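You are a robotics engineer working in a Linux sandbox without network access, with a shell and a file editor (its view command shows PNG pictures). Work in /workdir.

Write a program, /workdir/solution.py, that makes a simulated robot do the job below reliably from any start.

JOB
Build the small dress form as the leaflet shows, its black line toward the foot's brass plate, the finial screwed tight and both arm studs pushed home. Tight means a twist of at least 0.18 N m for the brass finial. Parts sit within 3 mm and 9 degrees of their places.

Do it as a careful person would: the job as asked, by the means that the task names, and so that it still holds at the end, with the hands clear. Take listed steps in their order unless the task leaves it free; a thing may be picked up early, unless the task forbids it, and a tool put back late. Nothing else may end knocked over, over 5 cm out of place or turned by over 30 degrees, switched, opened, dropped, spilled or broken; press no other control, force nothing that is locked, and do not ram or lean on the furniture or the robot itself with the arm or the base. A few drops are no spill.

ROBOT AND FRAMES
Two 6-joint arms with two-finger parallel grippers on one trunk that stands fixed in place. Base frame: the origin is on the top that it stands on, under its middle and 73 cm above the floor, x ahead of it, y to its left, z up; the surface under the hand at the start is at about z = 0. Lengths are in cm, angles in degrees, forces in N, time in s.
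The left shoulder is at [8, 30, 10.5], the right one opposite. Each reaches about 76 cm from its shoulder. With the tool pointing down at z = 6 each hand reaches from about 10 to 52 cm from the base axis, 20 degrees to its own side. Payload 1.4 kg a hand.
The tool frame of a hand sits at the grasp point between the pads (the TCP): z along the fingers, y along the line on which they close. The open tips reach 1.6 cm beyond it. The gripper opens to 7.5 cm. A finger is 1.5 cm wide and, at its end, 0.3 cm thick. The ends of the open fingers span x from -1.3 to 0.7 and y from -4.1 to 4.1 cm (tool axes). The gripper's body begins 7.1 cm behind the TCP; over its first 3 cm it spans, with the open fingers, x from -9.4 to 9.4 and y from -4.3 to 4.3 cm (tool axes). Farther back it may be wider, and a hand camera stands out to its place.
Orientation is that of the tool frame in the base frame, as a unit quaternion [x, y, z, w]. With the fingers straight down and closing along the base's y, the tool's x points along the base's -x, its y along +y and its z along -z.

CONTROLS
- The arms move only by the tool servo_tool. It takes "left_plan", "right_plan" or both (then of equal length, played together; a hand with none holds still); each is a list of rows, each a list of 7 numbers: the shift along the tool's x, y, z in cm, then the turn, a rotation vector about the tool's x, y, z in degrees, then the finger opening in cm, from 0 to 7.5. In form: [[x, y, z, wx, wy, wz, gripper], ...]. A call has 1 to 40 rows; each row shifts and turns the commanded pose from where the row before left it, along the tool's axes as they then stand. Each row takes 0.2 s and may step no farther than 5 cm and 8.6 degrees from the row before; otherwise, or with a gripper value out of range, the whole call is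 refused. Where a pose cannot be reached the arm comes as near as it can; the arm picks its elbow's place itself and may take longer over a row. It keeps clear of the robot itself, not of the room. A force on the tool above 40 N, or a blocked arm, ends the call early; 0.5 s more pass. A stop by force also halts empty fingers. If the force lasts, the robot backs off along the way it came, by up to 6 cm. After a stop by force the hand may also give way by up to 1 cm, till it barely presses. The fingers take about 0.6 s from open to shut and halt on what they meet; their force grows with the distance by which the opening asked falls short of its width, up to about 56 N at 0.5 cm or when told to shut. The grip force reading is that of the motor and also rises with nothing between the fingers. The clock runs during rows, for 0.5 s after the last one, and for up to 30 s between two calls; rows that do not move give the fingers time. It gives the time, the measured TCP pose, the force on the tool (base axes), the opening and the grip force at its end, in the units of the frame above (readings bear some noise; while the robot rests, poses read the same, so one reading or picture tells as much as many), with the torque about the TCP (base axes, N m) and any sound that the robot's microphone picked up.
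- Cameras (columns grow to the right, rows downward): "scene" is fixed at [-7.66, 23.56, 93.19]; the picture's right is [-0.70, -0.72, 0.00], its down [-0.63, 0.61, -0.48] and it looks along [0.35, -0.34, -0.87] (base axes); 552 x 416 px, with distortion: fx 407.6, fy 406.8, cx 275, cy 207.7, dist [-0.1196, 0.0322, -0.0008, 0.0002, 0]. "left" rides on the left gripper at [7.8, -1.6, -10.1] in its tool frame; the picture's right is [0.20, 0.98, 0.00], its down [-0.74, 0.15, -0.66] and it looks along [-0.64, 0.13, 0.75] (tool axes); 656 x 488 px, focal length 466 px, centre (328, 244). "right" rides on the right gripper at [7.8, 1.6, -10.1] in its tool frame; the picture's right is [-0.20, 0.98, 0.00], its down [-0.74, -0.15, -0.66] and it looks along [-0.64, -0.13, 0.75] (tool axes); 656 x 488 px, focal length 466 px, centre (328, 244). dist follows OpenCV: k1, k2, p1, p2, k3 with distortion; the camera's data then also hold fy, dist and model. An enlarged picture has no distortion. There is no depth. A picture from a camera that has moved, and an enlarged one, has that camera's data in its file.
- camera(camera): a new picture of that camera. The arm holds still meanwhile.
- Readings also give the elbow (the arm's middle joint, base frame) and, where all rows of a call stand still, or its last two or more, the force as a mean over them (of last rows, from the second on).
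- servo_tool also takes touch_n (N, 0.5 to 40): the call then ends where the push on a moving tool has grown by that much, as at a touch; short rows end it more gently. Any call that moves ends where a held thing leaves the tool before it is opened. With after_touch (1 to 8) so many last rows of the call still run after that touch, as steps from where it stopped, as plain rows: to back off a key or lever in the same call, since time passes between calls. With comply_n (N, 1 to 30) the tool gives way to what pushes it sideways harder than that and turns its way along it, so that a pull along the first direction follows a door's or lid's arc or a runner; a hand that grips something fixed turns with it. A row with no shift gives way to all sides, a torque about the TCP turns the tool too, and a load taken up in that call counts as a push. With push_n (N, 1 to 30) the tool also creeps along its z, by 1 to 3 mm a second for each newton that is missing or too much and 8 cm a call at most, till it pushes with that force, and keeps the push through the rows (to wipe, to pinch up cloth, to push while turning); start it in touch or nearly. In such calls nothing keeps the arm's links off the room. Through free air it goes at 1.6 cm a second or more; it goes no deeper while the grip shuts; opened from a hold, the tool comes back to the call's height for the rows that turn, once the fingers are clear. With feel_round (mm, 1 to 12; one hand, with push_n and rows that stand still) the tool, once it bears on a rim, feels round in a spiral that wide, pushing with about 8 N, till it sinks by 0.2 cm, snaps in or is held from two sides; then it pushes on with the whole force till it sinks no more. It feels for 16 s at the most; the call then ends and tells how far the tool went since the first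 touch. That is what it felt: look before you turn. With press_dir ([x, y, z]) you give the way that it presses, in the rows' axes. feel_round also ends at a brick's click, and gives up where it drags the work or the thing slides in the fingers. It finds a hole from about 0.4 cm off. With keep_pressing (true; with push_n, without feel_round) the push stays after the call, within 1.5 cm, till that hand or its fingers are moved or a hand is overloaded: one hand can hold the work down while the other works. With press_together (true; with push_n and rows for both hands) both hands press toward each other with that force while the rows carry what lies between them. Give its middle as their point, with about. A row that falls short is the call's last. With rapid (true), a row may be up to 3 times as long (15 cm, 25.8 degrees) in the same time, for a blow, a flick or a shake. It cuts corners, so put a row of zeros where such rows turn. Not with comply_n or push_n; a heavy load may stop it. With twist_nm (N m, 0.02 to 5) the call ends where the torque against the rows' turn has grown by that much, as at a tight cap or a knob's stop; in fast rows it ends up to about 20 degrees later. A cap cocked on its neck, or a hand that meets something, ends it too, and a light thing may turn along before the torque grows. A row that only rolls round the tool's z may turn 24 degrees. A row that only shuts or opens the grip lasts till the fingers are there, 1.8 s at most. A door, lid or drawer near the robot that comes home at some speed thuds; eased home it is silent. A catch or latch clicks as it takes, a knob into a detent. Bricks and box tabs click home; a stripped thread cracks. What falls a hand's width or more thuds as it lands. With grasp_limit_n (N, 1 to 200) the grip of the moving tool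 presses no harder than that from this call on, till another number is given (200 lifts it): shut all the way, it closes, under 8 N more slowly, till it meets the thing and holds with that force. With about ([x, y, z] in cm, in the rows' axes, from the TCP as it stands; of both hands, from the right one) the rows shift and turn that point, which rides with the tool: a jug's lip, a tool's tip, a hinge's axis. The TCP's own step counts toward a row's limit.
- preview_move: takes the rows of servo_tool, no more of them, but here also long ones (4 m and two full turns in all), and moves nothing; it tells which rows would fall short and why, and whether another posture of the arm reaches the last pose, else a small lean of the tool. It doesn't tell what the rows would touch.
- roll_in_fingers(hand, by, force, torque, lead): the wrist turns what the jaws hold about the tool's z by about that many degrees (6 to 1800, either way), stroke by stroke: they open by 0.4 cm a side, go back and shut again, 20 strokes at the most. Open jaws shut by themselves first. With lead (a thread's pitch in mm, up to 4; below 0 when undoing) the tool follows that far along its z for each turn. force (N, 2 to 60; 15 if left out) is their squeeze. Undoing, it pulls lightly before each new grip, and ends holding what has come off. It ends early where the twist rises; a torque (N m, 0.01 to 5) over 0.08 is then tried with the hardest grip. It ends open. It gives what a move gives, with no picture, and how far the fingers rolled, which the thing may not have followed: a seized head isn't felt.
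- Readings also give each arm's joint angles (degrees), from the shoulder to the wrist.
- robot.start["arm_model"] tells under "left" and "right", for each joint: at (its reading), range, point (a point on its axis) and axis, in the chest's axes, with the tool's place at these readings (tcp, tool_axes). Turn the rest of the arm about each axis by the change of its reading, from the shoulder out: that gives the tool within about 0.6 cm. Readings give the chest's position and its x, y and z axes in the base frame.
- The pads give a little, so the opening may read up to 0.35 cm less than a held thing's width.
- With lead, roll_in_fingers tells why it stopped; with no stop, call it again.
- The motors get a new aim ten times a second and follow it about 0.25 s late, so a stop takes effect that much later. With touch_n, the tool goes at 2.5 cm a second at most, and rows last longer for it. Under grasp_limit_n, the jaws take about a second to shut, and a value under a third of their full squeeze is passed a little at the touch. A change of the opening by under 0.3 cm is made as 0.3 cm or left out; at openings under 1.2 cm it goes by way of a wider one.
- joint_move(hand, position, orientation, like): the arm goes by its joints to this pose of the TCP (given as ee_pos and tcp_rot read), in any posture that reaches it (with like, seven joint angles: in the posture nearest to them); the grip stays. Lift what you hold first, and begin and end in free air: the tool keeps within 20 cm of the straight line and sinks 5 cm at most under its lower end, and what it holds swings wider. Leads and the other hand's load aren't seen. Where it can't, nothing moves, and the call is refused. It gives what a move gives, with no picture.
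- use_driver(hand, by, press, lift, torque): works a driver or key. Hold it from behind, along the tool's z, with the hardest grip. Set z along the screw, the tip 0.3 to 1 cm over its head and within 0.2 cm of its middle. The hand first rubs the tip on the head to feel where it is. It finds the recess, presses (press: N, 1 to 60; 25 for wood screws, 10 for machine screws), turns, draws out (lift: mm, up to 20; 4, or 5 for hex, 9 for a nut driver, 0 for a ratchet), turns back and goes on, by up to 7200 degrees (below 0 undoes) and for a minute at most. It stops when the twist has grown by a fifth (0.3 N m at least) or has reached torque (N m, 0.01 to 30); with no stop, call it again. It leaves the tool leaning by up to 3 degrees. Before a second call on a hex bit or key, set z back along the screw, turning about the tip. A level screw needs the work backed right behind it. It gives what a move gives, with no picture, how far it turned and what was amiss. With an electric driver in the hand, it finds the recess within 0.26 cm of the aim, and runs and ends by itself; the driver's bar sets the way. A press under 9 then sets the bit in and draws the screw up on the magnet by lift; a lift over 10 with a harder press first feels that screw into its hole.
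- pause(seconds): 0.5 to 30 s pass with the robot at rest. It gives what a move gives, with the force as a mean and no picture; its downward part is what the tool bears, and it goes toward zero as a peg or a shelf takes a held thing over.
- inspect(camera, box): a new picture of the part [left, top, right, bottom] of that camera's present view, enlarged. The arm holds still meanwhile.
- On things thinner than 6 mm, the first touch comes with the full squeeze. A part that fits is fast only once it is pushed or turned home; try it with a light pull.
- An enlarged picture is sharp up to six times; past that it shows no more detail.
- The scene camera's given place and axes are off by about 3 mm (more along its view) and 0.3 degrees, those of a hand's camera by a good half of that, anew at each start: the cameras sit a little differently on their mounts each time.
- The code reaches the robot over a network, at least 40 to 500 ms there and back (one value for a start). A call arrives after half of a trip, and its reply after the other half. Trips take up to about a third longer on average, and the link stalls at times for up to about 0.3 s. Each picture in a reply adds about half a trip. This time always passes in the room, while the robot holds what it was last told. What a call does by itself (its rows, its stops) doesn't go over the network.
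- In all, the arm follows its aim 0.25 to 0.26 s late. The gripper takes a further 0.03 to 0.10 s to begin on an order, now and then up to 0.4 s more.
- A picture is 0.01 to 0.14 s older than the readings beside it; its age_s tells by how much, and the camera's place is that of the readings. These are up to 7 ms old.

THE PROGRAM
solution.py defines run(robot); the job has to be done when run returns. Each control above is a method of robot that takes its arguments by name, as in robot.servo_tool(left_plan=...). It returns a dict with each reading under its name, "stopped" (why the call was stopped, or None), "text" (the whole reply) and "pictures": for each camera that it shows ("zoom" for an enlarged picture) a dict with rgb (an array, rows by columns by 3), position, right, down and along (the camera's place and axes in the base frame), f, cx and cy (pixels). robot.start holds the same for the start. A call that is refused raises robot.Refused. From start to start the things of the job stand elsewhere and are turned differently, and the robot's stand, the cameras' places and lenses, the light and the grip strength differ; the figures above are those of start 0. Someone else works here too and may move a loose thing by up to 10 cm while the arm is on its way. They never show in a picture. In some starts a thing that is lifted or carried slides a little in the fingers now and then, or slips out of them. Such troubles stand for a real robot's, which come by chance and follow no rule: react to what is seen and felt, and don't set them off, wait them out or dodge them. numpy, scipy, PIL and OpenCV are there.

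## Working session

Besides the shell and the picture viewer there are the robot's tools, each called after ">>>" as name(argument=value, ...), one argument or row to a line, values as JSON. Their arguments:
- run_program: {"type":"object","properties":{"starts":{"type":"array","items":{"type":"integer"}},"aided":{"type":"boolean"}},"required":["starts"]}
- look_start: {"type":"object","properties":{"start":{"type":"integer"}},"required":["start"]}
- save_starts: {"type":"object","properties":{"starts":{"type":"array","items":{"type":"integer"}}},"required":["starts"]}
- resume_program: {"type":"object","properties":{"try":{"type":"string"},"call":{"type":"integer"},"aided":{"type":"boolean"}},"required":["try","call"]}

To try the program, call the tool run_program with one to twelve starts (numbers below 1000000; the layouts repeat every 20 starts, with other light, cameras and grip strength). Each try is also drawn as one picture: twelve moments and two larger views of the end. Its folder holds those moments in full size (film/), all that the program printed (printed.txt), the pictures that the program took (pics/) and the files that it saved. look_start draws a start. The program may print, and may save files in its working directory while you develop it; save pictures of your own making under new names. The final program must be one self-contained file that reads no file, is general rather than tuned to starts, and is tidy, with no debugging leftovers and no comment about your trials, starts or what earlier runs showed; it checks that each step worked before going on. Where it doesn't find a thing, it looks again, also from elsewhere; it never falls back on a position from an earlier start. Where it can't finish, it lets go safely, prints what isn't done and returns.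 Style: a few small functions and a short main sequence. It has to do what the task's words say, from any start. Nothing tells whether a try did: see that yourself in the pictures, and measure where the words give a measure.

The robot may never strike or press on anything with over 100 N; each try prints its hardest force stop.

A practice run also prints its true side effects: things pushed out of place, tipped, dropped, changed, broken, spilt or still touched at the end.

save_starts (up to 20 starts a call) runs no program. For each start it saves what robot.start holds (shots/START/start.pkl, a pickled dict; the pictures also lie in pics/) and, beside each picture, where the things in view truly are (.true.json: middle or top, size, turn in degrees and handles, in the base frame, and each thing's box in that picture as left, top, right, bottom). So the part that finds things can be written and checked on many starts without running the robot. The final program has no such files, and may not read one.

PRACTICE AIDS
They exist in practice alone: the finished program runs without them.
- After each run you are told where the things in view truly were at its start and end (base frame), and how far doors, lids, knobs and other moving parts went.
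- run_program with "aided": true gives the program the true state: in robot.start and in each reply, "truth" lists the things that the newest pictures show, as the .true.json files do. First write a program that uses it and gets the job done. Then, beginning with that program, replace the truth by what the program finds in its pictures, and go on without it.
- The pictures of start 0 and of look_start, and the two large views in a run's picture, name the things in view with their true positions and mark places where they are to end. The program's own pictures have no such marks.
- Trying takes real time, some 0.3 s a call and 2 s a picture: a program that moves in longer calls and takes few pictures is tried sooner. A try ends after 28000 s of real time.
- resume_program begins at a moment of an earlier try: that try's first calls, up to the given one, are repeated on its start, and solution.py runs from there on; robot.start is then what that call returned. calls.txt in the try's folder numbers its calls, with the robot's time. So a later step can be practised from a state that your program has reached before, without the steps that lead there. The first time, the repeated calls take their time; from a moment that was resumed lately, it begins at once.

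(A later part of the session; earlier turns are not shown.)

View /workdir/v/m.png

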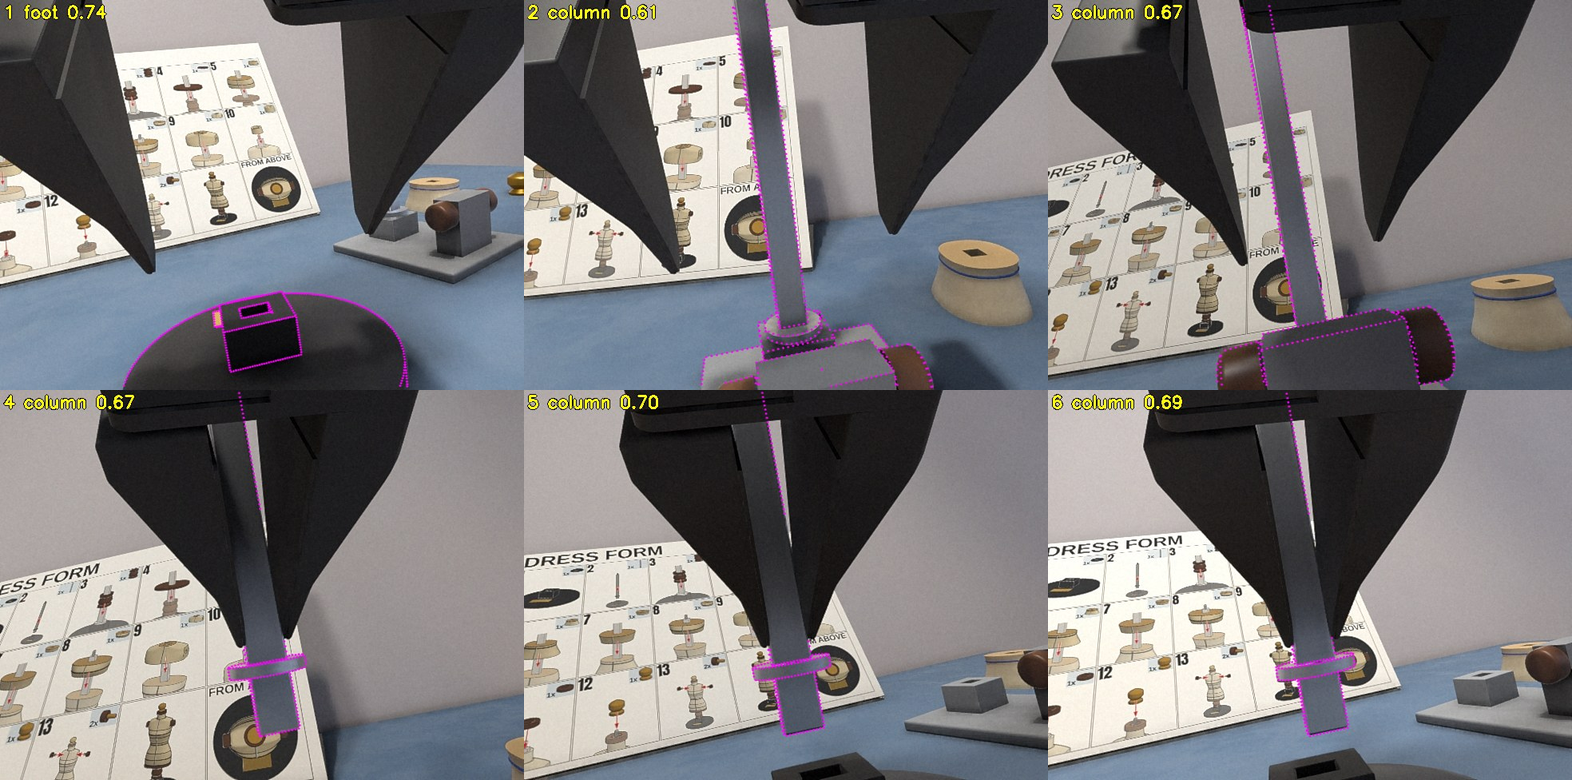

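```bash
cd /workdir; ls; wc -l src/*.py tools/*
```

```text
pics
runs
shots
solution.py
src
start0
tools
v
   336 src/arm.py
    90 src/calib.py
    82 src/dv.py
   111 src/e0.py
   118 src/find.py
   107 src/hand.py
    35 src/job.py
   117 src/kin.py
    83 src/plan.py
   173 src/see.py
   146 src/shapes.py
    97 src/survey.py
    72 src/world.py
    20 src/x1.py
    24 src/x10.py
    12 src/x11.py
    13 src/x12.py
     6 src/x13.py
    12 src/x14.py
     9 src/x2.py
    37 src/x3.py
    19 src/x4.py
    14 src/x5.py
    27 src/x6.py
    31 src/x7.py
    33 src/x8.py
    16 src/x9.py
     6 tools/b.sh
     6 tools/d2.py
    31 tools/dev.py
    25 tools/fitarm.py
    44 tools/fitshape.py
    12 tools/mont.py
    36 tools/off.py
    28 tools/sim.py
  2028 total
```

```bash
cd /workdir; cat src/kin.py src/shapes.py
```

```text
from collections import namedtuple
from copy import copy
from functools import cached_property

import cv2
import numpy as np
from scipy.optimize import least_squares
from scipy.spatial.distance import cdist
from scipy.spatial.transform import Rotation

BASE = {"left": np.array([6.0, 30.0, 10.5]), "right": np.array([6.0, -30.0, 10.5])}
UPPER, FORE, FORE_BEND, WRIST = 26.4, np.hypot(24.5, 6.0), np.degrees(np.arctan2(6.0, 24.5)), 7.4
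TOOL = np.array([4.4, 0.0, 16.63])
Q_LOW = np.array([-148.0, -88, 2, -88, -88, -118])
Q_HIGH = np.array([148.0, 118, 175, 88, 88, 118])


def rot(axis, degrees):
    """Rotation matrices about x (0), y (1) or z (2); degrees may be an array."""
    a = np.radians(degrees)
    m = np.zeros(np.shape(a) + (3, 3))
    i, j = (axis + 1) % 3, (axis + 2) % 3
    m[..., axis, axis] = 1
    m[..., i, i] = m[..., j, j] = np.cos(a)
    m[..., j, i] = np.sin(a)
    m[..., i, j] = -np.sin(a)
    return m


def pose(position=(0, 0, 0), rotation=np.eye(3)):
    shape = np.broadcast_shapes(np.shape(position)[:-1], np.shape(rotation)[:-2])
    m = np.zeros(shape + (4, 4))
    m[..., :3, :3], m[..., :3, 3], m[..., 3, 3] = rotation, position, 1
    return m


def inv(m):
    return np.linalg.inv(m)


def rotvec(rotation):
    return Rotation.from_matrix(rotation[..., :3, :3]).as_rotvec(degrees=True)


def turn(vector):
    return Rotation.from_rotvec(vector, degrees=True).as_matrix()


def apply(frames, points):
    return np.asarray(points, float) @ np.swapaxes(frames[..., :3, :3], -1, -2) + frames[..., None, :3, 3]


def between(a, b, shares):
    step = inv(a) @ b
    shares = np.asarray(shares)[:, None]
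    return a @ pose(step[:3, 3] * shares, turn(rotvec(step) * shares))


def gap(a, b):
    step = inv(a) @ b
    return np.linalg.norm(step[..., :3, 3], axis=-1), np.linalg.norm(rotvec(step), axis=-1)


def heading_of(frame):
    return np.degrees(np.arctan2(frame[..., 1, 0], frame[..., 0, 0]))


def wrap(degrees, period=360):
    return (degrees + period / 2) % period - period / 2


def chain(hand, q):
    """Shoulder, elbow, wrist and hand joint places and the tool pose for joint angles q."""
    q = np.asarray(q, float)
    r = rot(2, q[..., 0])
    shoulder = BASE[hand] + r @ [2.0, 0, 0]
    r = r @ rot(1, q[..., 1])
    elbow = shoulder + r @ [0, 0, UPPER]
    r = r @ rot(1, q[..., 2])
    wrist = elbow + r @ [-6.0, 0, 24.5]
    r = r @ rot(1, q[..., 3])
    root = wrist + r @ [0, 0, WRIST]
    r = r @ rot(0, q[..., 4]) @ rot(2, q[..., 5])
    return shoulder, elbow, wrist, root, pose(root + r @ TOOL, r)


def forward(hand, q):
    return chain(hand, q)[4]


def inverse(hand, tool):
    """Joint angles for tool poses, and their room to the nearest limit in degrees."""
    r = tool[..., :3, :3]
    root = tool[..., :3, 3] - r @ TOOL - BASE[hand]
    yaw = np.degrees(np.arctan2(root[..., 1], root[..., 0]))
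    r = rot(2, -yaw) @ r
    side = np.degrees(np.arcsin(np.clip(-r[..., 1, 2], -1, 1)))
    pitch = np.arctan2(r[..., 0, 2], r[..., 2, 2])
    pitch = (pitch + np.pi / 4) % (2 * np.pi) - np.pi / 4
    roll = np.degrees(np.arctan2(r[..., 1, 0], r[..., 1, 1]))
    out = np.hypot(root[..., 0], root[..., 1]) - 2.0 - WRIST * np.sin(pitch)
    up = root[..., 2] - WRIST * np.cos(pitch)
    cosine = (out**2 + up**2 - UPPER**2 - FORE**2) / (2 * UPPER * FORE)
    bend = np.arccos(np.clip(cosine, -1, 1))
    shoulder = np.degrees(np.arctan2(out, up) - np.arctan2(FORE * np.sin(bend), UPPER + FORE * np.cos(bend)))
    elbow = np.degrees(bend) + FORE_BEND
    q = np.stack([yaw, shoulder, elbow, np.degrees(pitch) - shoulder - elbow, side, roll], -1)
    room = np.minimum(q - Q_LOW, Q_HIGH - q).min(-1)
    return q, np.minimum(room, (0.95 - cosine) * 100)


def jacobian(hand, q, point=None):
    """Motion of a point on the tool (m) and the tool's turn (rad) for each radian of each joint."""
    tool, moved = forward(hand, q), forward(hand, q + 0.01 * np.eye(6))
    point = np.r_[tool[:3, 3] if point is None else point, 1]
    step = moved @ inv(tool)
    return np.c_[(step @ point - point)[:, :3] / 100, np.radians(rotvec(step))].T / np.radians(0.01)


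# ---------------------------------------------------------------- shapes

SQUARE, OVAL = 200, 2.33
SLOT, BORE = (0.75, 0.55, SQUARE), (0.9, 0.9, 2)
# The body of the form: height, half length, depth to the front (the black line, at -y) and to the back.
BODY = [(0, 4.26, 2.6, 3.0), (1.5, 4.36, 2.7, 3.1), (2.7, 4.23, 2.66, 2.94), (3.6, 4.0, 2.6, 2.7),
        (5.2, 3.33, 2.29, 2.15), (6.0, 3.0, 2.0, 1.95), (6.8, 3.12, 2.18, 2.05), (7.8, 3.33, 2.37, 2.15),
        (8.8, 3.6, 2.68, 2.33), (9.6, 3.75, 2.95, 2.42), (10.1, 3.86, 3.28, 2.45), (10.6, 3.97, 3.1, 2.42),
        (11.4, 4.2, 2.7, 2.4), (13.0, 4.64, 2.03, 2.22), (13.9, 4.43, 1.66, 1.85), (14.4, 3.34, 1.5, 1.6),
        (14.8, 1.68, 1.4, 1.4)]


def ring(z, a, b, power, back=None):
    angle = np.linspace(0, 2 * np.pi, 48, endpoint=False)
    x, y = np.cos(angle), np.sin(angle)
    radius = (np.abs(x)**power + np.abs(y)**power)**(-1 / power)
    return np.c_[a * radius * x, np.where(y > 0, back or b, b) * radius * y, np.full(48, z)]


def solid(rings, hole=None):
    """Rings of points from bottom to top, closed at the ends or by a hole down their middle."""
    ends = [ring(r[0, 2], *hole) if hole else ring(0, 0.001, 0.001, 2) + r.mean(0) for r in (rings[-1], rings[0])]
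    return np.array([*rings, *ends])


def box(x, y, a, b, low, high, *hole):
    return solid([ring(z, a, b, SQUARE) for z in (low, high)], *hole)[:, 6::12] + [x, y, 0]


def turned(profile, *hole):
    return solid([ring(z, radius, radius, 2) for z, radius in profile], *hole)


def section(low, high, ends=9.0):
    """The slice of the body between two heights, cut flat at its ends."""
    return solid([ring(z - low, a, front, OVAL, back).clip([-ends, -9, -9], [ends, 9, 9])
                  for z, a, front, back in BODY if low <= z <= high], SLOT)


class Mesh:
    """Triangles, and the edges that can show in a picture with the normals of the faces beside them."""

    def __init__(self, solids):
        self.count = min(200 + 200 * len(solids), 1500)
        triangles, edges = [], []
        for a in solids:
            b, d = np.roll(a, -1, 1), np.roll(a, -1, 0)
            c = np.roll(b, -1, 0)
            normal = np.cross(c - a, d - b)
            normal /= np.linalg.norm(normal, axis=-1, keepdims=True) + 1e-12
            triangles += [np.stack(corners, 2).reshape(-1, 3, 3) for corners in ((a, b, c), (a, c, d))]
            edges += [np.stack([a, end, normal, np.roll(normal, 1, k)], 2).reshape(-1, 4, 3)
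                      for k, end in enumerate((b, d))]
        self.triangles, self.edges = np.concatenate(triangles), np.concatenate(edges)
        self.sharp = (self.edges[:, 2] * self.edges[:, 3]).sum(1) < 0.8

    def hides(self, eye, points):
        corners = self.triangles - eye
        sides = np.cross(np.roll(corners, -1, 1), corners)
        volume = (sides[:, 0] * corners[:, 2]).sum(1)
        weights = (sides[volume > 1e-6] / volume[volume > 1e-6, None, None]).astype("f4")
        rays = (points - eye).astype("f4")
        a, b, c = (weights[:, k] @ rays.T for k in range(3))
        return ((a > 0) & (b > 0) & (c > 0) & (a + b + c > 1 + 0.2 / np.linalg.norm(rays, axis=1))).any(0)

    def outline(self, eye, count):
        """Points on the edges that are seen from the eye, and the edges' directions."""
        start, end = self.edges[:, 0], self.edges[:, 1]
        facing = (self.edges[:, 2:] @ (eye - start)[..., None])[..., 0] > 0
        shown = np.where(self.sharp, facing.any(1), facing[:, 0] != facing[:, 1])
        start, along = start[shown], (end - start)[shown]
        length = np.linalg.norm(np.cross(along, start - eye), axis=1) / ((start + along / 2 - eye)**2).sum(1)
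        total = np.r_[0, np.cumsum(length)]
        at = np.interp((np.arange(count) + 0.5) / count * total[-1], total, np.arange(len(total)))
        points, along = start[at.astype(int)] + (at % 1)[:, None] * along[at.astype(int)], along[at.astype(int)]
        seen = ~self.hides(eye, points)
        return points[seen], along[seen]


def sideways(heading, out, y, z, droop=0):
    return pose([0, y, 0], rot(2, heading)) @ pose([out, 0, z], rot(1, 90 + droop))


# Where things sit: the stud holes in the shoulder, the parts in the holder and the parts on the foot.
STUD_HOLES = [sideways(heading, 4, 0, 1.28) for heading in (0, 180)]
RACKED = {"column": pose([0, 3, 0.85]), "stud 1": sideways(0, 2.05, -3.8, 3.97, 3),
          "stud 2": sideways(180, 2.05, -3.8, 3.97, 3)}
SEATS = {"column": 1.4, "stem": 3.8, "hem plate": 7.6, "hip": 8.4, "waist": 12.0, "rib": 15.2, "bust": 17.2,
         "shoulder": 19.8, "neck": 23.2, "neck plate": 24.9, "finial": 25.7}
SHAPES = {
    "foot": [turned([(0, 6.75), (1.1, 6.75), (1.4, 5.9)]), box(0, 0, 1.7, 1.5, 1.4, 3.35, SLOT),
             box(0, -4.0, 2.2, 1.0, 1.4, 1.44)],
    "holder": [box(0, 0, 5, 6, 0, 0.6), box(0, 3, 1.7, 1.5, 0.6, 2.8, SLOT), box(0, -3.8, 2, 1, 0.6, 5)],
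    "column": [box(0, 0, 0.7, 0.5, 0, 2), turned([(2, 1.4), (2.4, 1.4)]), box(0, 0, 0.7, 0.5, 2.4, 24),
               turned([(24, 0.3), (25.1, 0.3), (25.3, 0.17)])],
    "stem": [turned([(0, 1.65), (0.58, 1.65), (0.83, 1.4), (1.5, 1.67), (1.9, 1.67), (3, 1.34), (3.27, 1.65),
                     (3.8, 1.65)], BORE)],
    "hem plate": [solid([ring(z, 4.34, 2.86, OVAL) for z in (0, 0.8)], SLOT)],
    "hip": [section(0, 3.6)],
    "waist": [section(3.6, 6.8)],
    "rib": [section(6.8, 8.8)],
    "bust": [section(8.8, 11.4, 4)],
    "shoulder": [section(11.4, 14.8, 4), *(apply(hole, turned([(0, 0.4), (0.01, 0.4)])) for hole in STUD_HOLES)],
    "neck": [turned([(0, 1.45), (1.7, 1.36)], BORE)],
    "neck plate": [turned([(0, 1.73), (0.8, 1.73)], BORE)],
    "finial": [turned([(0, 1.23), (0.28, 1.23), (0.7, 0.78), (1.3, 1.32), (2.08, 1.32), (2.3, 1.13), (2.7, 0.34)])],
    "stud": [turned([(0, 1.03), (1.05, 1.03), (1.2, 0.8)]), turned([(-1.6, 0.35), (0, 0.35)])],
}
SHAPES["leaflet"] = [box(0, 15.25, 21, 15.25, -0.3, 0) @ rot(0, 60).T + [0, -9.6, 0.15]]
SHAPES["stud 1"] = SHAPES["stud 2"] = SHAPES["stud"]
SHAPES["full holder"] = SHAPES["holder"] + [apply(at, part) for name, at in RACKED.items() for part in SHAPES[name]]
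MESHES = {name: Mesh(solids) for name, solids in SHAPES.items()}


def finger_solids(opening):
    levels = ((-7.1, 0.67, -7.3, 2.65), (-4.78, 0.73, -5.17, 2.11), (-1.35, 0.74, -2.72, 0.67),
              (0.27, 0.67, -1.59, 0.43), (1.49, 0.63, -0.45, 0.25))
    rings = [np.repeat([(front, thick, z), (back, min(thick, 0.3), z), (back, 0, z), (front, 0, z)], 12, 0)
             for z, front, back, thick in levels]
    finger = solid(rings)[:, 6::12] + [0, opening / 2, 0]
    return [finger, finger[:, ::-1] * [1, -1, 1]]


def joined(places):
    return Mesh([apply(place, part) for name, place in places.items() for part in SHAPES[name]])


def near_sight_lines(eye, points, middles, radii):
    """For each ball and point, whether the ball meets the line from the eye to the point."""
    length = np.linalg.norm(points - eye, axis=1)
    along = (middles - eye) @ (points - eye).T / length
    spare = np.square(radii) - ((middles - eye)**2).sum(1)
    return (along - along.clip(0, length))**2 - along**2 < spare[:, None]


def behind_things(places, eye, points, skip):
    hidden = np.zeros(len(points), bool)
    for name, place in places.items():
        corners = MESHES[name].edges[:, 0]
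        middle = apply(place, (corners.min(0) + corners.max(0)) / 2)
        near = near_sight_lines(eye, points, middle, np.linalg.norm(np.ptp(corners, axis=0)) / 2)[0]
        if name not in skip and near.any():
            hidden[near] |= MESHES[name].hides(apply(inv(place), eye)[0], apply(inv(place), points[near]))
    return hidden
```

```bash
cd /workdir; cat src/arm.py src/world.py
```

```text
# ---------------------------------------------------------------- free space

# Upright blocks that bound each thing: middle x, y, half length, half width, corner radius, bottom, top.
BLOCKS = {
    "foot": [(0, 0, 6.8, 6.8, 6.8, 0, 1.4), (0, 0, 1.7, 1.5, 0, 0, 3.4)],
    "column": [(0, 0, 0.7, 0.5, 0, 0, 25.3), (0, 0, 1.4, 1.4, 1.4, 2, 2.4)],
    "holder": [(0, 0, 5, 6, 0, 0, 0.6), (0, 3, 1.7, 1.5, 0, 0, 2.9), (0, -3.8, 2, 1, 0, 0, 5)],
    "stem": [(0, 0, 1.65, 1.65, 1.65, 0, 3.8)],
    "hem plate": [(0, 0, 4.4, 2.9, 2.7, 0, 0.8)],
    "hip": [(0, 0.2, 4.35, 2.9, 2.7, 0, 3.6)],
    "waist": [(0, 0, 4, 2.65, 2.5, 0, 3.2)],
    "rib": [(0, -0.2, 3.6, 2.5, 2.4, 0, 2)],
    "bust": [(0, -0.4, 4, 2.85, 2.5, 0, 2.6)],
    "shoulder": [(0, 0, 4, 2.55, 2.3, 0, 2.4), (0, 0, 2.5, 1.7, 1.6, 0, 3.4)],
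    "neck": [(0, 0, 1.45, 1.45, 1.45, 0, 1.7)],
    "neck plate": [(0, 0, 1.7, 1.7, 1.7, 0, 0.8)],
    "finial": [(0, 0, 1.35, 1.35, 1.35, 0, 2.7)],
    "stud 1": [(0, 0, 1.05, 1.05, 1.05, 0, 1.25), (0, 0, 0.35, 0.35, 0.35, -1.55, 0)],
    "stud 2": [(0, 0, 1.05, 1.05, 1.05, 0, 1.25), (0, 0, 0.35, 0.35, 0.35, -1.55, 0)],
}
ROBOT_BLOCKS = [(0, 0, 5.5, 5.5, 5.5, 0, 14), (-8, 0, 10, 3.5, 3.5, 0, 90),
                (6, 30, 5, 5, 5, 0, 15), (6, -30, 5, 5, 5, 0, 15),
                (6, 30, 3.8, 10, 0, 0, 0.6), (6, -30, 3.8, 10, 0, 0, 0.6)]
# Balls that fill a finger (y from its pad outward) and the gripper's body: x, y, z, radius.
FINGER_BALLS = np.array([
    (-0.1, 0.1, 1.0, 0.6), (-0.1, 0.1, 0, 0.7), (-1.2, 0.1, 0, 0.6), (-0.2, 0.2, -1.4, 0.8), (-2.1, 0.2, -1.4, 0.7),
    (-0.4, 0.6, -3, 1.0), (-3.0, 0.6, -3, 1.0), (-0.7, 1.2, -5.3, 1.4), (-3, 1.2, -5.3, 1.4), (-5.5, 1.2, -5.3, 1.4),
    (-8.2, 1.2, -6.6, 1.5), (-0.7, 1.2, -8, 1.5), (-4.4, 1.2, -8, 1.5), (-8.2, 1.2, -8.5, 1.5)])
BODY_BALLS = np.array([(x, y, -8.8, 1.8) for x in (-1, -4.4, -7.8) for y in (-2.8, 0, 2.8)] + [(-4.4, 0, -12.5, 3.4)])
TRAVEL_ROOM = 2.0
RANDOM = np.random.default_rng(0)


def hand_balls(hand, opening):
    side = 1 if hand == "right" else -1
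    finger = FINGER_BALLS + [0, opening / 2, 0, 0]
    stalk = np.linspace((-1, 0.4 * side, -12.6, 0.8), (7, 1.6 * side, -11.4, 0.8), 5)
    return np.vstack([finger, finger * [1, -1, 1, 1], BODY_BALLS, stalk, [(8.7, 1.8 * side, -11.1, 1.8)]])


def thing_balls(name):
    balls = []
    for x, y, a, b, corner, low, high in BLOCKS[name]:
        radius = min(b, (high - low) / 2)
        angle = np.linspace(0, 2 * np.pi, 1 if a - radius < 0.3 else int(6 + 2 * a), endpoint=False)
        for z in np.linspace(low + radius, high - radius, int((high - low) / 2) + 1):
            balls += [(x + (a - radius) * np.cos(t), y + (b - radius) * np.sin(t), z, radius) for t in angle]
    return np.array(balls)


def link_balls(hand, q):
    """Middles of the balls that fill an arm's links; the first four are the upper arm's."""
    shoulder, elbow, wrist, root, _ = chain(hand, q)
    plane = rot(2, q[..., 0])
    knee = elbow + plane @ rot(1, q[..., 1:3].sum(-1)) @ [-6.0, 0, 3]
    motor = root + plane @ rot(1, q[..., 1:4].sum(-1)) @ [-5.5, 0, 0]
    upper = [shoulder + (elbow - shoulder) * t for t in (0.2, 0.45, 0.7, 1)]
    fore = [knee + (wrist - knee) * t for t in (0, 0.25, 0.5, 0.75, 1)]
    return np.stack(upper + fore + [root, motor], -2), np.array([4, 4, 4, 5, 4.5, 3.8, 3.8, 3.8, 4.5, 4, 4])


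def block_distance(points, block):
    x, y, a, b, corner, low, high = block
    dx, dy = np.abs(points[..., 0] - x) - a + corner, np.abs(points[..., 1] - y) - b + corner
    flat = np.hypot(np.maximum(dx, 0), np.maximum(dy, 0)) + np.minimum(np.maximum(dx, dy), 0) - corner
    dz = np.maximum(points[..., 2] - high, low - points[..., 2])
    return np.hypot(np.maximum(flat, 0), np.maximum(dz, 0)) + np.minimum(np.maximum(flat, dz), 0)


def leaflet_distance(points):
    """Distance from the leaning leaflet and from the wall behind it."""
    y, z = points[..., 1], points[..., 2]
    board = np.maximum(block_distance(points, (0, 0, 21, 9.7, 0, 0, 26.5)), 0.495 * z - 0.869 * (y + 9.7))
    return np.minimum(board, 14 - y)


def free_space(places, points, skip=()):
    """Distance of points from the robot's fixed parts and from the things at their places."""
    room = np.min([block_distance(points, block) for block in ROBOT_BLOCKS], 0)
    for name, place in places.items():
        if name not in skip:
            local = (points - place[:3, 3]) @ place[:3, :3]
            near = [leaflet_distance(local)] if name == "leaflet" else [block_distance(local, b) for b in BLOCKS[name]]
            room = np.minimum(room, np.min(near, 0))
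    return room


# ---------------------------------------------------------------- arms

class Trouble(Exception):
    """A step did not work out."""


def tool_pose(position, heading, tilt, lean=0.0):
    """The tool with its fingers swung up from straight down by tilt, toward heading."""
    return pose(position, rot(2, heading) @ rot(0, lean) @ rot(1, 180 - np.asarray(tilt)))


class Arm:
    """One arm, moved in true tool poses. Its joints are springs, so a force is asked for as a bend of them."""

    GAINS = np.array([80.0, 80, 80, 10, 10, 10])

    def __init__(self, robot, hand, places):
        self.robot, self.hand, self.places = robot, hand, places
        self.other = None
        self.reply = robot.start
        self.opening = self.width
        self.errors, self.hazards = np.zeros(9), []
        self.given_mount = self.mount = None
        self.held, self.hold, self.weight = None, None, 0.0
        self.bias, self.force = np.zeros(6), np.zeros(6)
        self.command = self.read
        self.posture = self.q

    @property
    def read(self):
        turned = Rotation.from_quat(self.reply[self.hand + "_tcp_rot"]).as_matrix()
        return pose(self.reply[self.hand + "_ee_pos"], turned)

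    @property
    def q(self):
        return inverse(self.hand, self.read)[0]

    @property
    def tool(self):
        return self.tool_at(self.q)

    @property
    def aim(self):
        return self.tool_at(self.posture)

    @property
    def width(self):
        return self.reply[self.hand + "_grip_width"]

    def joints(self, tools):
        q, reach = inverse(self.hand, pose(-self.errors[6:]) @ tools)
        q = q - self.errors[:6]
        return q, np.minimum(reach, np.minimum(q - Q_LOW, Q_HIGH - q).min(-1))

    def tool_at(self, q, errors=None):
        """The true tool pose for joint readings; errors are the joints' zero errors and a shift of the base."""
        errors = self.errors if errors is None else errors
        return pose(errors[6:]) @ forward(self.hand, q + errors[:6])

    def hides(self, eye, points, q=None):
        middles, radii = self.balls(self.q if q is None else q)
        return near_sight_lines(eye, points, middles, radii + 0.7).any(0)

    def look(self):
        """A view through the hand's camera, with the tool pose that it was taken at."""
        view = View(self.robot.camera(camera=self.hand)["pictures"][self.hand])
        if self.mount is None:
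            self.given_mount = self.mount = inv(self.read) @ view.camera
        view.q = inverse(self.hand, view.camera @ inv(self.given_mount))[0]
        view.camera = self.tool_at(view.q) @ self.mount
        hand = Mesh([*finger_solids(self.width - 0.15), box(-4.3, 0, 5.2, 4.5, -10, -7)])
        load = {self.held: self.hold} if self.held else {}

        def blocked(eye, points, skip):
            near = apply(self.mount @ inv(view.camera), points)
            return (hand.hides(self.mount[:3, 3], near) | behind_things(load, self.mount[:3, 3], near, skip)
                    | behind_things(self.places, eye, points, skip) | self.other.hides(eye, points))

        view.blocked = blocked
        dev_view(self, view)  #dev
        return view

    def balls(self, q, opening=None):
        """Middles and radii of balls that fill the links, the hand and its load."""
        balls = hand_balls(self.hand, self.width if opening is None else opening)
        if self.held:
            load = thing_balls(self.held)
            balls = np.vstack([balls, np.c_[apply(self.hold, load[:, :3]), load[:, 3]]])
        links, radii = link_balls(self.hand, q)
        return np.concatenate([links, apply(self.tool_at(q), balls[:, :3])], -2), np.r_[radii, balls[:, 3]]

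    def room(self, q, opening=None, skip=(), low=False, alone=False):
        """Least gap to anything for each posture; low lets the fingertips and the load reach the table."""
        points, radii = self.balls(q, opening)
        room = (free_space(self.places, points[:, 2:], skip) - radii[2:]).min(1)
        height = points[..., 2] - radii
        for x, y, top in self.hazards:
            room = np.minimum(room, (block_distance(points[:, 3:], (x, y, 3, 3, 0, 0, top)) - radii[3:]).min(1))
        if low:
            height = height + 3.0 * (apply(inv(self.tool_at(q)), points)[..., 2] > -4.5)
        own = np.linalg.norm(points[:, 11:, None] - points[:, None, :4], axis=-1) - radii[11:, None] - radii[:4]
        room = np.min([room, height.min(1), own.min((1, 2))], 0)
        if alone:
            return room
        others, sizes = self.other.balls(self.other.q)
        apart = cdist(points.reshape(-1, 3), others).reshape(len(q), -1, len(others)) - sizes
        return np.minimum(room, (apart.min(2) - radii).min(1) - 1.0)

    def fits(self, tools, room=0.5, spare=5.0, **how):
        """Which of the tool poses are in reach and clear of everything."""
        q, reach = self.joints(tools)
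        good = reach > spare
        if good.any():
            good[good] = self.room(q[good], **how) > room
        return good

    def anchor(self):
        """Make the robot's commanded pose known again by sending it to where the arm stands."""
        self.posture = np.clip(self.q, Q_LOW + 1, Q_HIGH - 1)
        self.command = forward(self.hand, self.posture)
        quaternion = Rotation.from_matrix(self.command[:3, :3]).as_quat()
        try:
            self.reply = self.robot.joint_move(hand=self.hand, position=self.command[:3, 3].tolist(),
                                               orientation=quaternion.tolist())
        except self.robot.Refused:
            self.command = self.read
        self.bias, self.force = np.zeros(6), np.zeros(6)

    def rows(self, commands):
        rows, last = [], self.command
        for command in commands:
            shift, angle = gap(last, command)
            count = int(max(shift / 4.9, angle / 8.4)) + 1
            for step in between(last, command, np.arange(1, count + 1) / count):
                row = inv(last) @ step
                rows.append(([*row[:3, 3].tolist(), *rotvec(row).tolist(), float(self.opening)], step))
                last = step
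        return rows

    def play(self, commands, **options):
        rows = self.rows(commands)
        for first in range(0, len(rows), 40):
            plan, ends = zip(*rows[first:first + 40])
            plan = {self.hand + "_plan": list(plan)}
            dev_preview(self, self.robot.preview_move(**plan))  #dev
            self.reply = self.other.reply = self.robot.servo_tool(**plan, **options)
            self.command = pose(ends[-1][:3, 3], turn(rotvec(ends[-1])))
            dev_reply(self)  #dev
            if self.reply["stopped"] or "short" in self.reply["text"]:
                why = self.reply["stopped"] or "a move fell short"
                self.anchor()
                raise Trouble(f"{self.hand} arm: {why}")

    def bent(self, q, force):
        """The command that holds the arm at q while the tool bears its load and gives this force."""
        torque = jacobian(self.hand, q).T @ (force + [0, 0, self.weight, 0, 0, 0])
        return forward(self.hand, np.clip(q + self.bias + np.degrees(torque / self.GAINS), Q_LOW + 1, Q_HIGH - 1))

    def course(self, legs):
        commands = []
        for tool, force, count in legs:
            force = np.r_[force, np.zeros(6)][:6]
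            shift, angle = gap(self.aim, tool)
            shares = np.linspace(0, 1, max(count, int(shift / 2.5) + 1, int(angle / 6) + 1) + 1)[1:]
            q, reach = self.joints(between(self.aim, tool, shares))
            if reach.min() < -3:
                raise Trouble(f"the {self.hand} arm cannot reach along that line")
            commands += [self.bent(a, self.force + (force - self.force) * s) for a, s in zip(q, shares)]
            self.posture, self.force = q[-1], force
        return commands

    def go(self, *legs):
        """Move along straight legs, each a tool pose, the force to give there and the least number of rows."""
        self.play(self.course(legs))

    def shift(self, by, rows=3):
        self.go((pose(by) @ self.aim, 0, rows))

    def settle(self, tool, back=(0, 0, 1.5), within=0.15, tries=3):
        """Come in to a pose from one side until the readings agree; the joints' friction then repeats."""
        for attempt in range(tries):
            if attempt:
                self.bias = np.clip(self.bias + self.joints(tool)[0] - self.joints(self.tool)[0], -5, 5)
            self.go((pose(back) @ tool, 0, 2), (pose(back) @ tool, 0, 1), (tool, 0, 4))
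            shift, angle = gap(tool, self.tool)
            if shift < within and angle < 6 * within:
                return

    def trim(self):
        """Add to later commands what the joints have lagged behind this one."""
        self.bias = np.clip(self.bias + self.posture - self.q, -5, 5)

    def jaws(self, opening, force=200.0):
        self.opening = min(opening, 7.5)
        self.play([self.command], grasp_limit_n=force)

    def passable(self, a, b, ends, upright):
        q = np.linspace(a, b, int(np.abs(a - b).max() / 2.5) + 2)
        if self.held and (self.tool_at(q) @ self.hold @ np.r_[upright[0], 0])[:, 2].min() < upright[1]:
            return False
        need = np.min([room - 0.2 + 0.06 * np.abs(q - end).max(1) for end, room in ends], 0)
        need = np.minimum(need, TRAVEL_ROOM)
        return all((self.room(q[k::4]) > need[k::4]).all() for k in (1, 3, 2, 0) if k < len(q))

    def route(self, goal):
        """Postures that lead clear of everything from here to the goal, by two random trees."""
        start = self.posture
        ends = list(zip((start, goal), self.room(np.array([start, goal]))))
        upright = None
        if self.held:
            up = (self.aim @ self.hold)[2, :3]
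            last = (self.tool_at(goal) @ self.hold)[2, :3] @ up
            upright = up, min(last - 0.05, 0.97 if self.weight > 5 else 0.8)
        if self.passable(start, goal, ends, upright):
            return [start, goal]
        trees = [[start]], [[goal]]
        for attempt in range(60):
            q = start + (goal - start) * RANDOM.uniform(-0.2, 1.2, (30, 1)).clip(0, 1)
            jolt = RANDOM.normal(size=(30, 6)) * [15, 20, 20, 10, 5, 8] * min(0.6 + attempt / 12, 2.5)
            jolt[:, 3] -= jolt[:, 1] + jolt[:, 2]
            q = np.clip(q + jolt, Q_LOW + [4, 4, 36, 4, 12, 4], Q_HIGH - [4, 4, 4, 4, 12, 4])
            q = q[(self.room(q) > TRAVEL_ROOM) & (np.abs(self.joints(self.tool_at(q))[0] - q).max(1) < 1)]
            for node in q[:8]:
                paths = []
                for tree in trees:
                    near = [tree[0]] + sorted(tree[1:], key=lambda path: np.linalg.norm(path[-1] - node))[:2]
                    path = next((p for p in near if self.passable(p[-1], node, ends, upright)), None)
                    if path:
                        tree.append(path + [node])
                        paths.append(path)
                if len(paths) == 2:
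                    return paths[0] + [node] + paths[1][::-1]
        raise Trouble(f"no free way for the {self.hand} arm")

    def travel(self, tool):
        """Go to a tool pose round whatever is in the way."""
        way = self.route(self.joints(tool)[0])
        self.bias, self.force = np.zeros(6), np.zeros(6)
        commands = []
        for a, b in zip(way, way[1:]):
            poses = forward(self.hand, np.linspace(a, b, 11))
            shift, angle = gap(poses[:-1], poses[1:])
            count = int(10 * max(shift.max() / 4.2, angle.max() / 7.5) * (1.4 if self.held else 1)) + 3
            pace = np.minimum(np.minimum(np.arange(1, count + 1), np.arange(count, 0, -1)), 3)
            commands += [self.bent(a + (b - a) * s, self.force) for s in np.cumsum(pace) / pace.sum()]
        self.posture = way[-1]
        self.play(commands + commands[-1:])


# ---------------------------------------------------------------- the work cell

MAST = np.array([(-0.3 * max(z - 8, 0), 0, z, 5.5 if z < 9 else 3) for z in range(2, 66, 3)])
TABLE_CELLS = np.array([(x, y, 1.0) for x in range(2, 69, 6) for y in range(-66, 67, 6)
                        if 7 < np.hypot(x - 6, abs(y) - 30) < 64 and np.hypot(x, y) > 6])


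class Cell:
    """The robot's arms, its scene camera and where the things are believed to be."""

    def __init__(self, robot):
        self.robot, self.places = robot, {}
        self.left, self.right = self.arms = [Arm(robot, hand, self.places) for hand in ("left", "right")]
        self.left.other, self.right.other = self.right, self.left
        self.scene = View(robot.camera(camera="scene")["pictures"]["scene"], self.blocked)

    def blocked(self, eye, points, skip):
        hidden = near_sight_lines(eye, points, MAST[:, :3], MAST[:, 3]).any(0)
        return hidden | self.left.hides(eye, points) | self.right.hides(eye, points) | behind_things(
            self.places, eye, points, skip)

    def overview(self, points, zoom=5):
        """One large scene picture, put together from enlarged tiles round the points at one exposure."""
        wide = View(self.robot.camera(camera="scene")["pictures"]["scene"], self.blocked)
        size, view = np.array(wide.rgb.shape[1::-1]), copy(wide)
        view.f, view.centre, view.bend = zoom * view.f, 0.56 * zoom * size, (0, 0)
        view.rgb = np.zeros((*(2 * view.centre[::-1]).astype(int), 3), np.uint8)
        around = (points[:, None] + [(x, y, z) for x in (-6, 6) for y in (-6, 6) for z in (-1, 3)]).reshape(-1, 3)
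        for tile in np.unique(wide.project(around[wide.frames(around)]) // (size / zoom), axis=0):
            corners = np.clip([tile * size / zoom - 9, (tile + 1) * size / zoom + 9], 0, size).astype(int)
            part = View(self.robot.inspect(camera="scene", box=corners.ravel().tolist())["pictures"]["zoom"])
            pixels = RANDOM.uniform(0.1, 0.9, (2000, 2)) * size
            before = sample(wide.rgb, wide.project(part.on_level(pixels, 0)))
            gain = np.median((before + 1.0) / (sample(part.rgb, pixels) + 1.0), 0)
            ratio = view.f / part.f
            cv2.warpAffine((part.rgb * gain).clip(0, 255).astype(np.uint8),
                           np.c_[ratio * np.eye(2), view.centre - ratio * part.centre],
                           view.rgb.shape[1::-1], view.rgb, borderMode=cv2.BORDER_TRANSPARENT)
        return view


def rise(arm):
    """Straight up from the start pose with narrow fingers, as tall things may stand close by."""
    arm.opening, start, azimuth = 1.0, arm.aim, arm.posture[0]
    pivot, tilts, legs = apply(start, [0.6, 0, -8])[0], np.arange(0, 60, 0.5), []
    for height in range(2, 21, 2):
        swings = rot(2, azimuth) @ rot(1, -tilts) @ rot(2, -azimuth)
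        tools = pose(pivot + [0, 0, height], swings) @ pose(-pivot) @ start
        legs.append((tools[np.argmax(arm.joints(tools)[1] > 2)], 0, 1))
    arm.go(*legs)


def stand_aside(arm, eye, points):
    """Take a high posture that hides few of the points from the eye."""
    outward = 1 if arm.hand == "left" else -1
    postures = np.array([(outward * yaw, *bends, 0, 0) for yaw in range(0, 136, 15)
                         for bends in ((-72, 150, 5), (-45, 105, 15), (-20, 110, 60), (20, 70, 70), (45, 75, 0))], float)
    postures = postures[arm.room(postures) > 3]
    hidden = [arm.hides(eye, points, q).sum() + np.abs(q - arm.posture).max() / 100 for q in postures]
    if hidden:
        arm.travel(arm.tool_at(postures[np.argmin(hidden)]))


def rest(arm):
    """Fold an arm back, out of the other one's way."""
    outward = 1 if arm.hand == "left" else -1
    postures = np.array([(outward * yaw, -50, 120, 10, 0, 0) for yaw in (25, 45, 5, 70, -10, 100, 125)], float)
    posture = postures[np.argmax(arm.room(postures, alone=True) > 4)]
    if np.abs(posture - arm.posture).max() > 5:
        arm.travel(arm.tool_at(posture))
```

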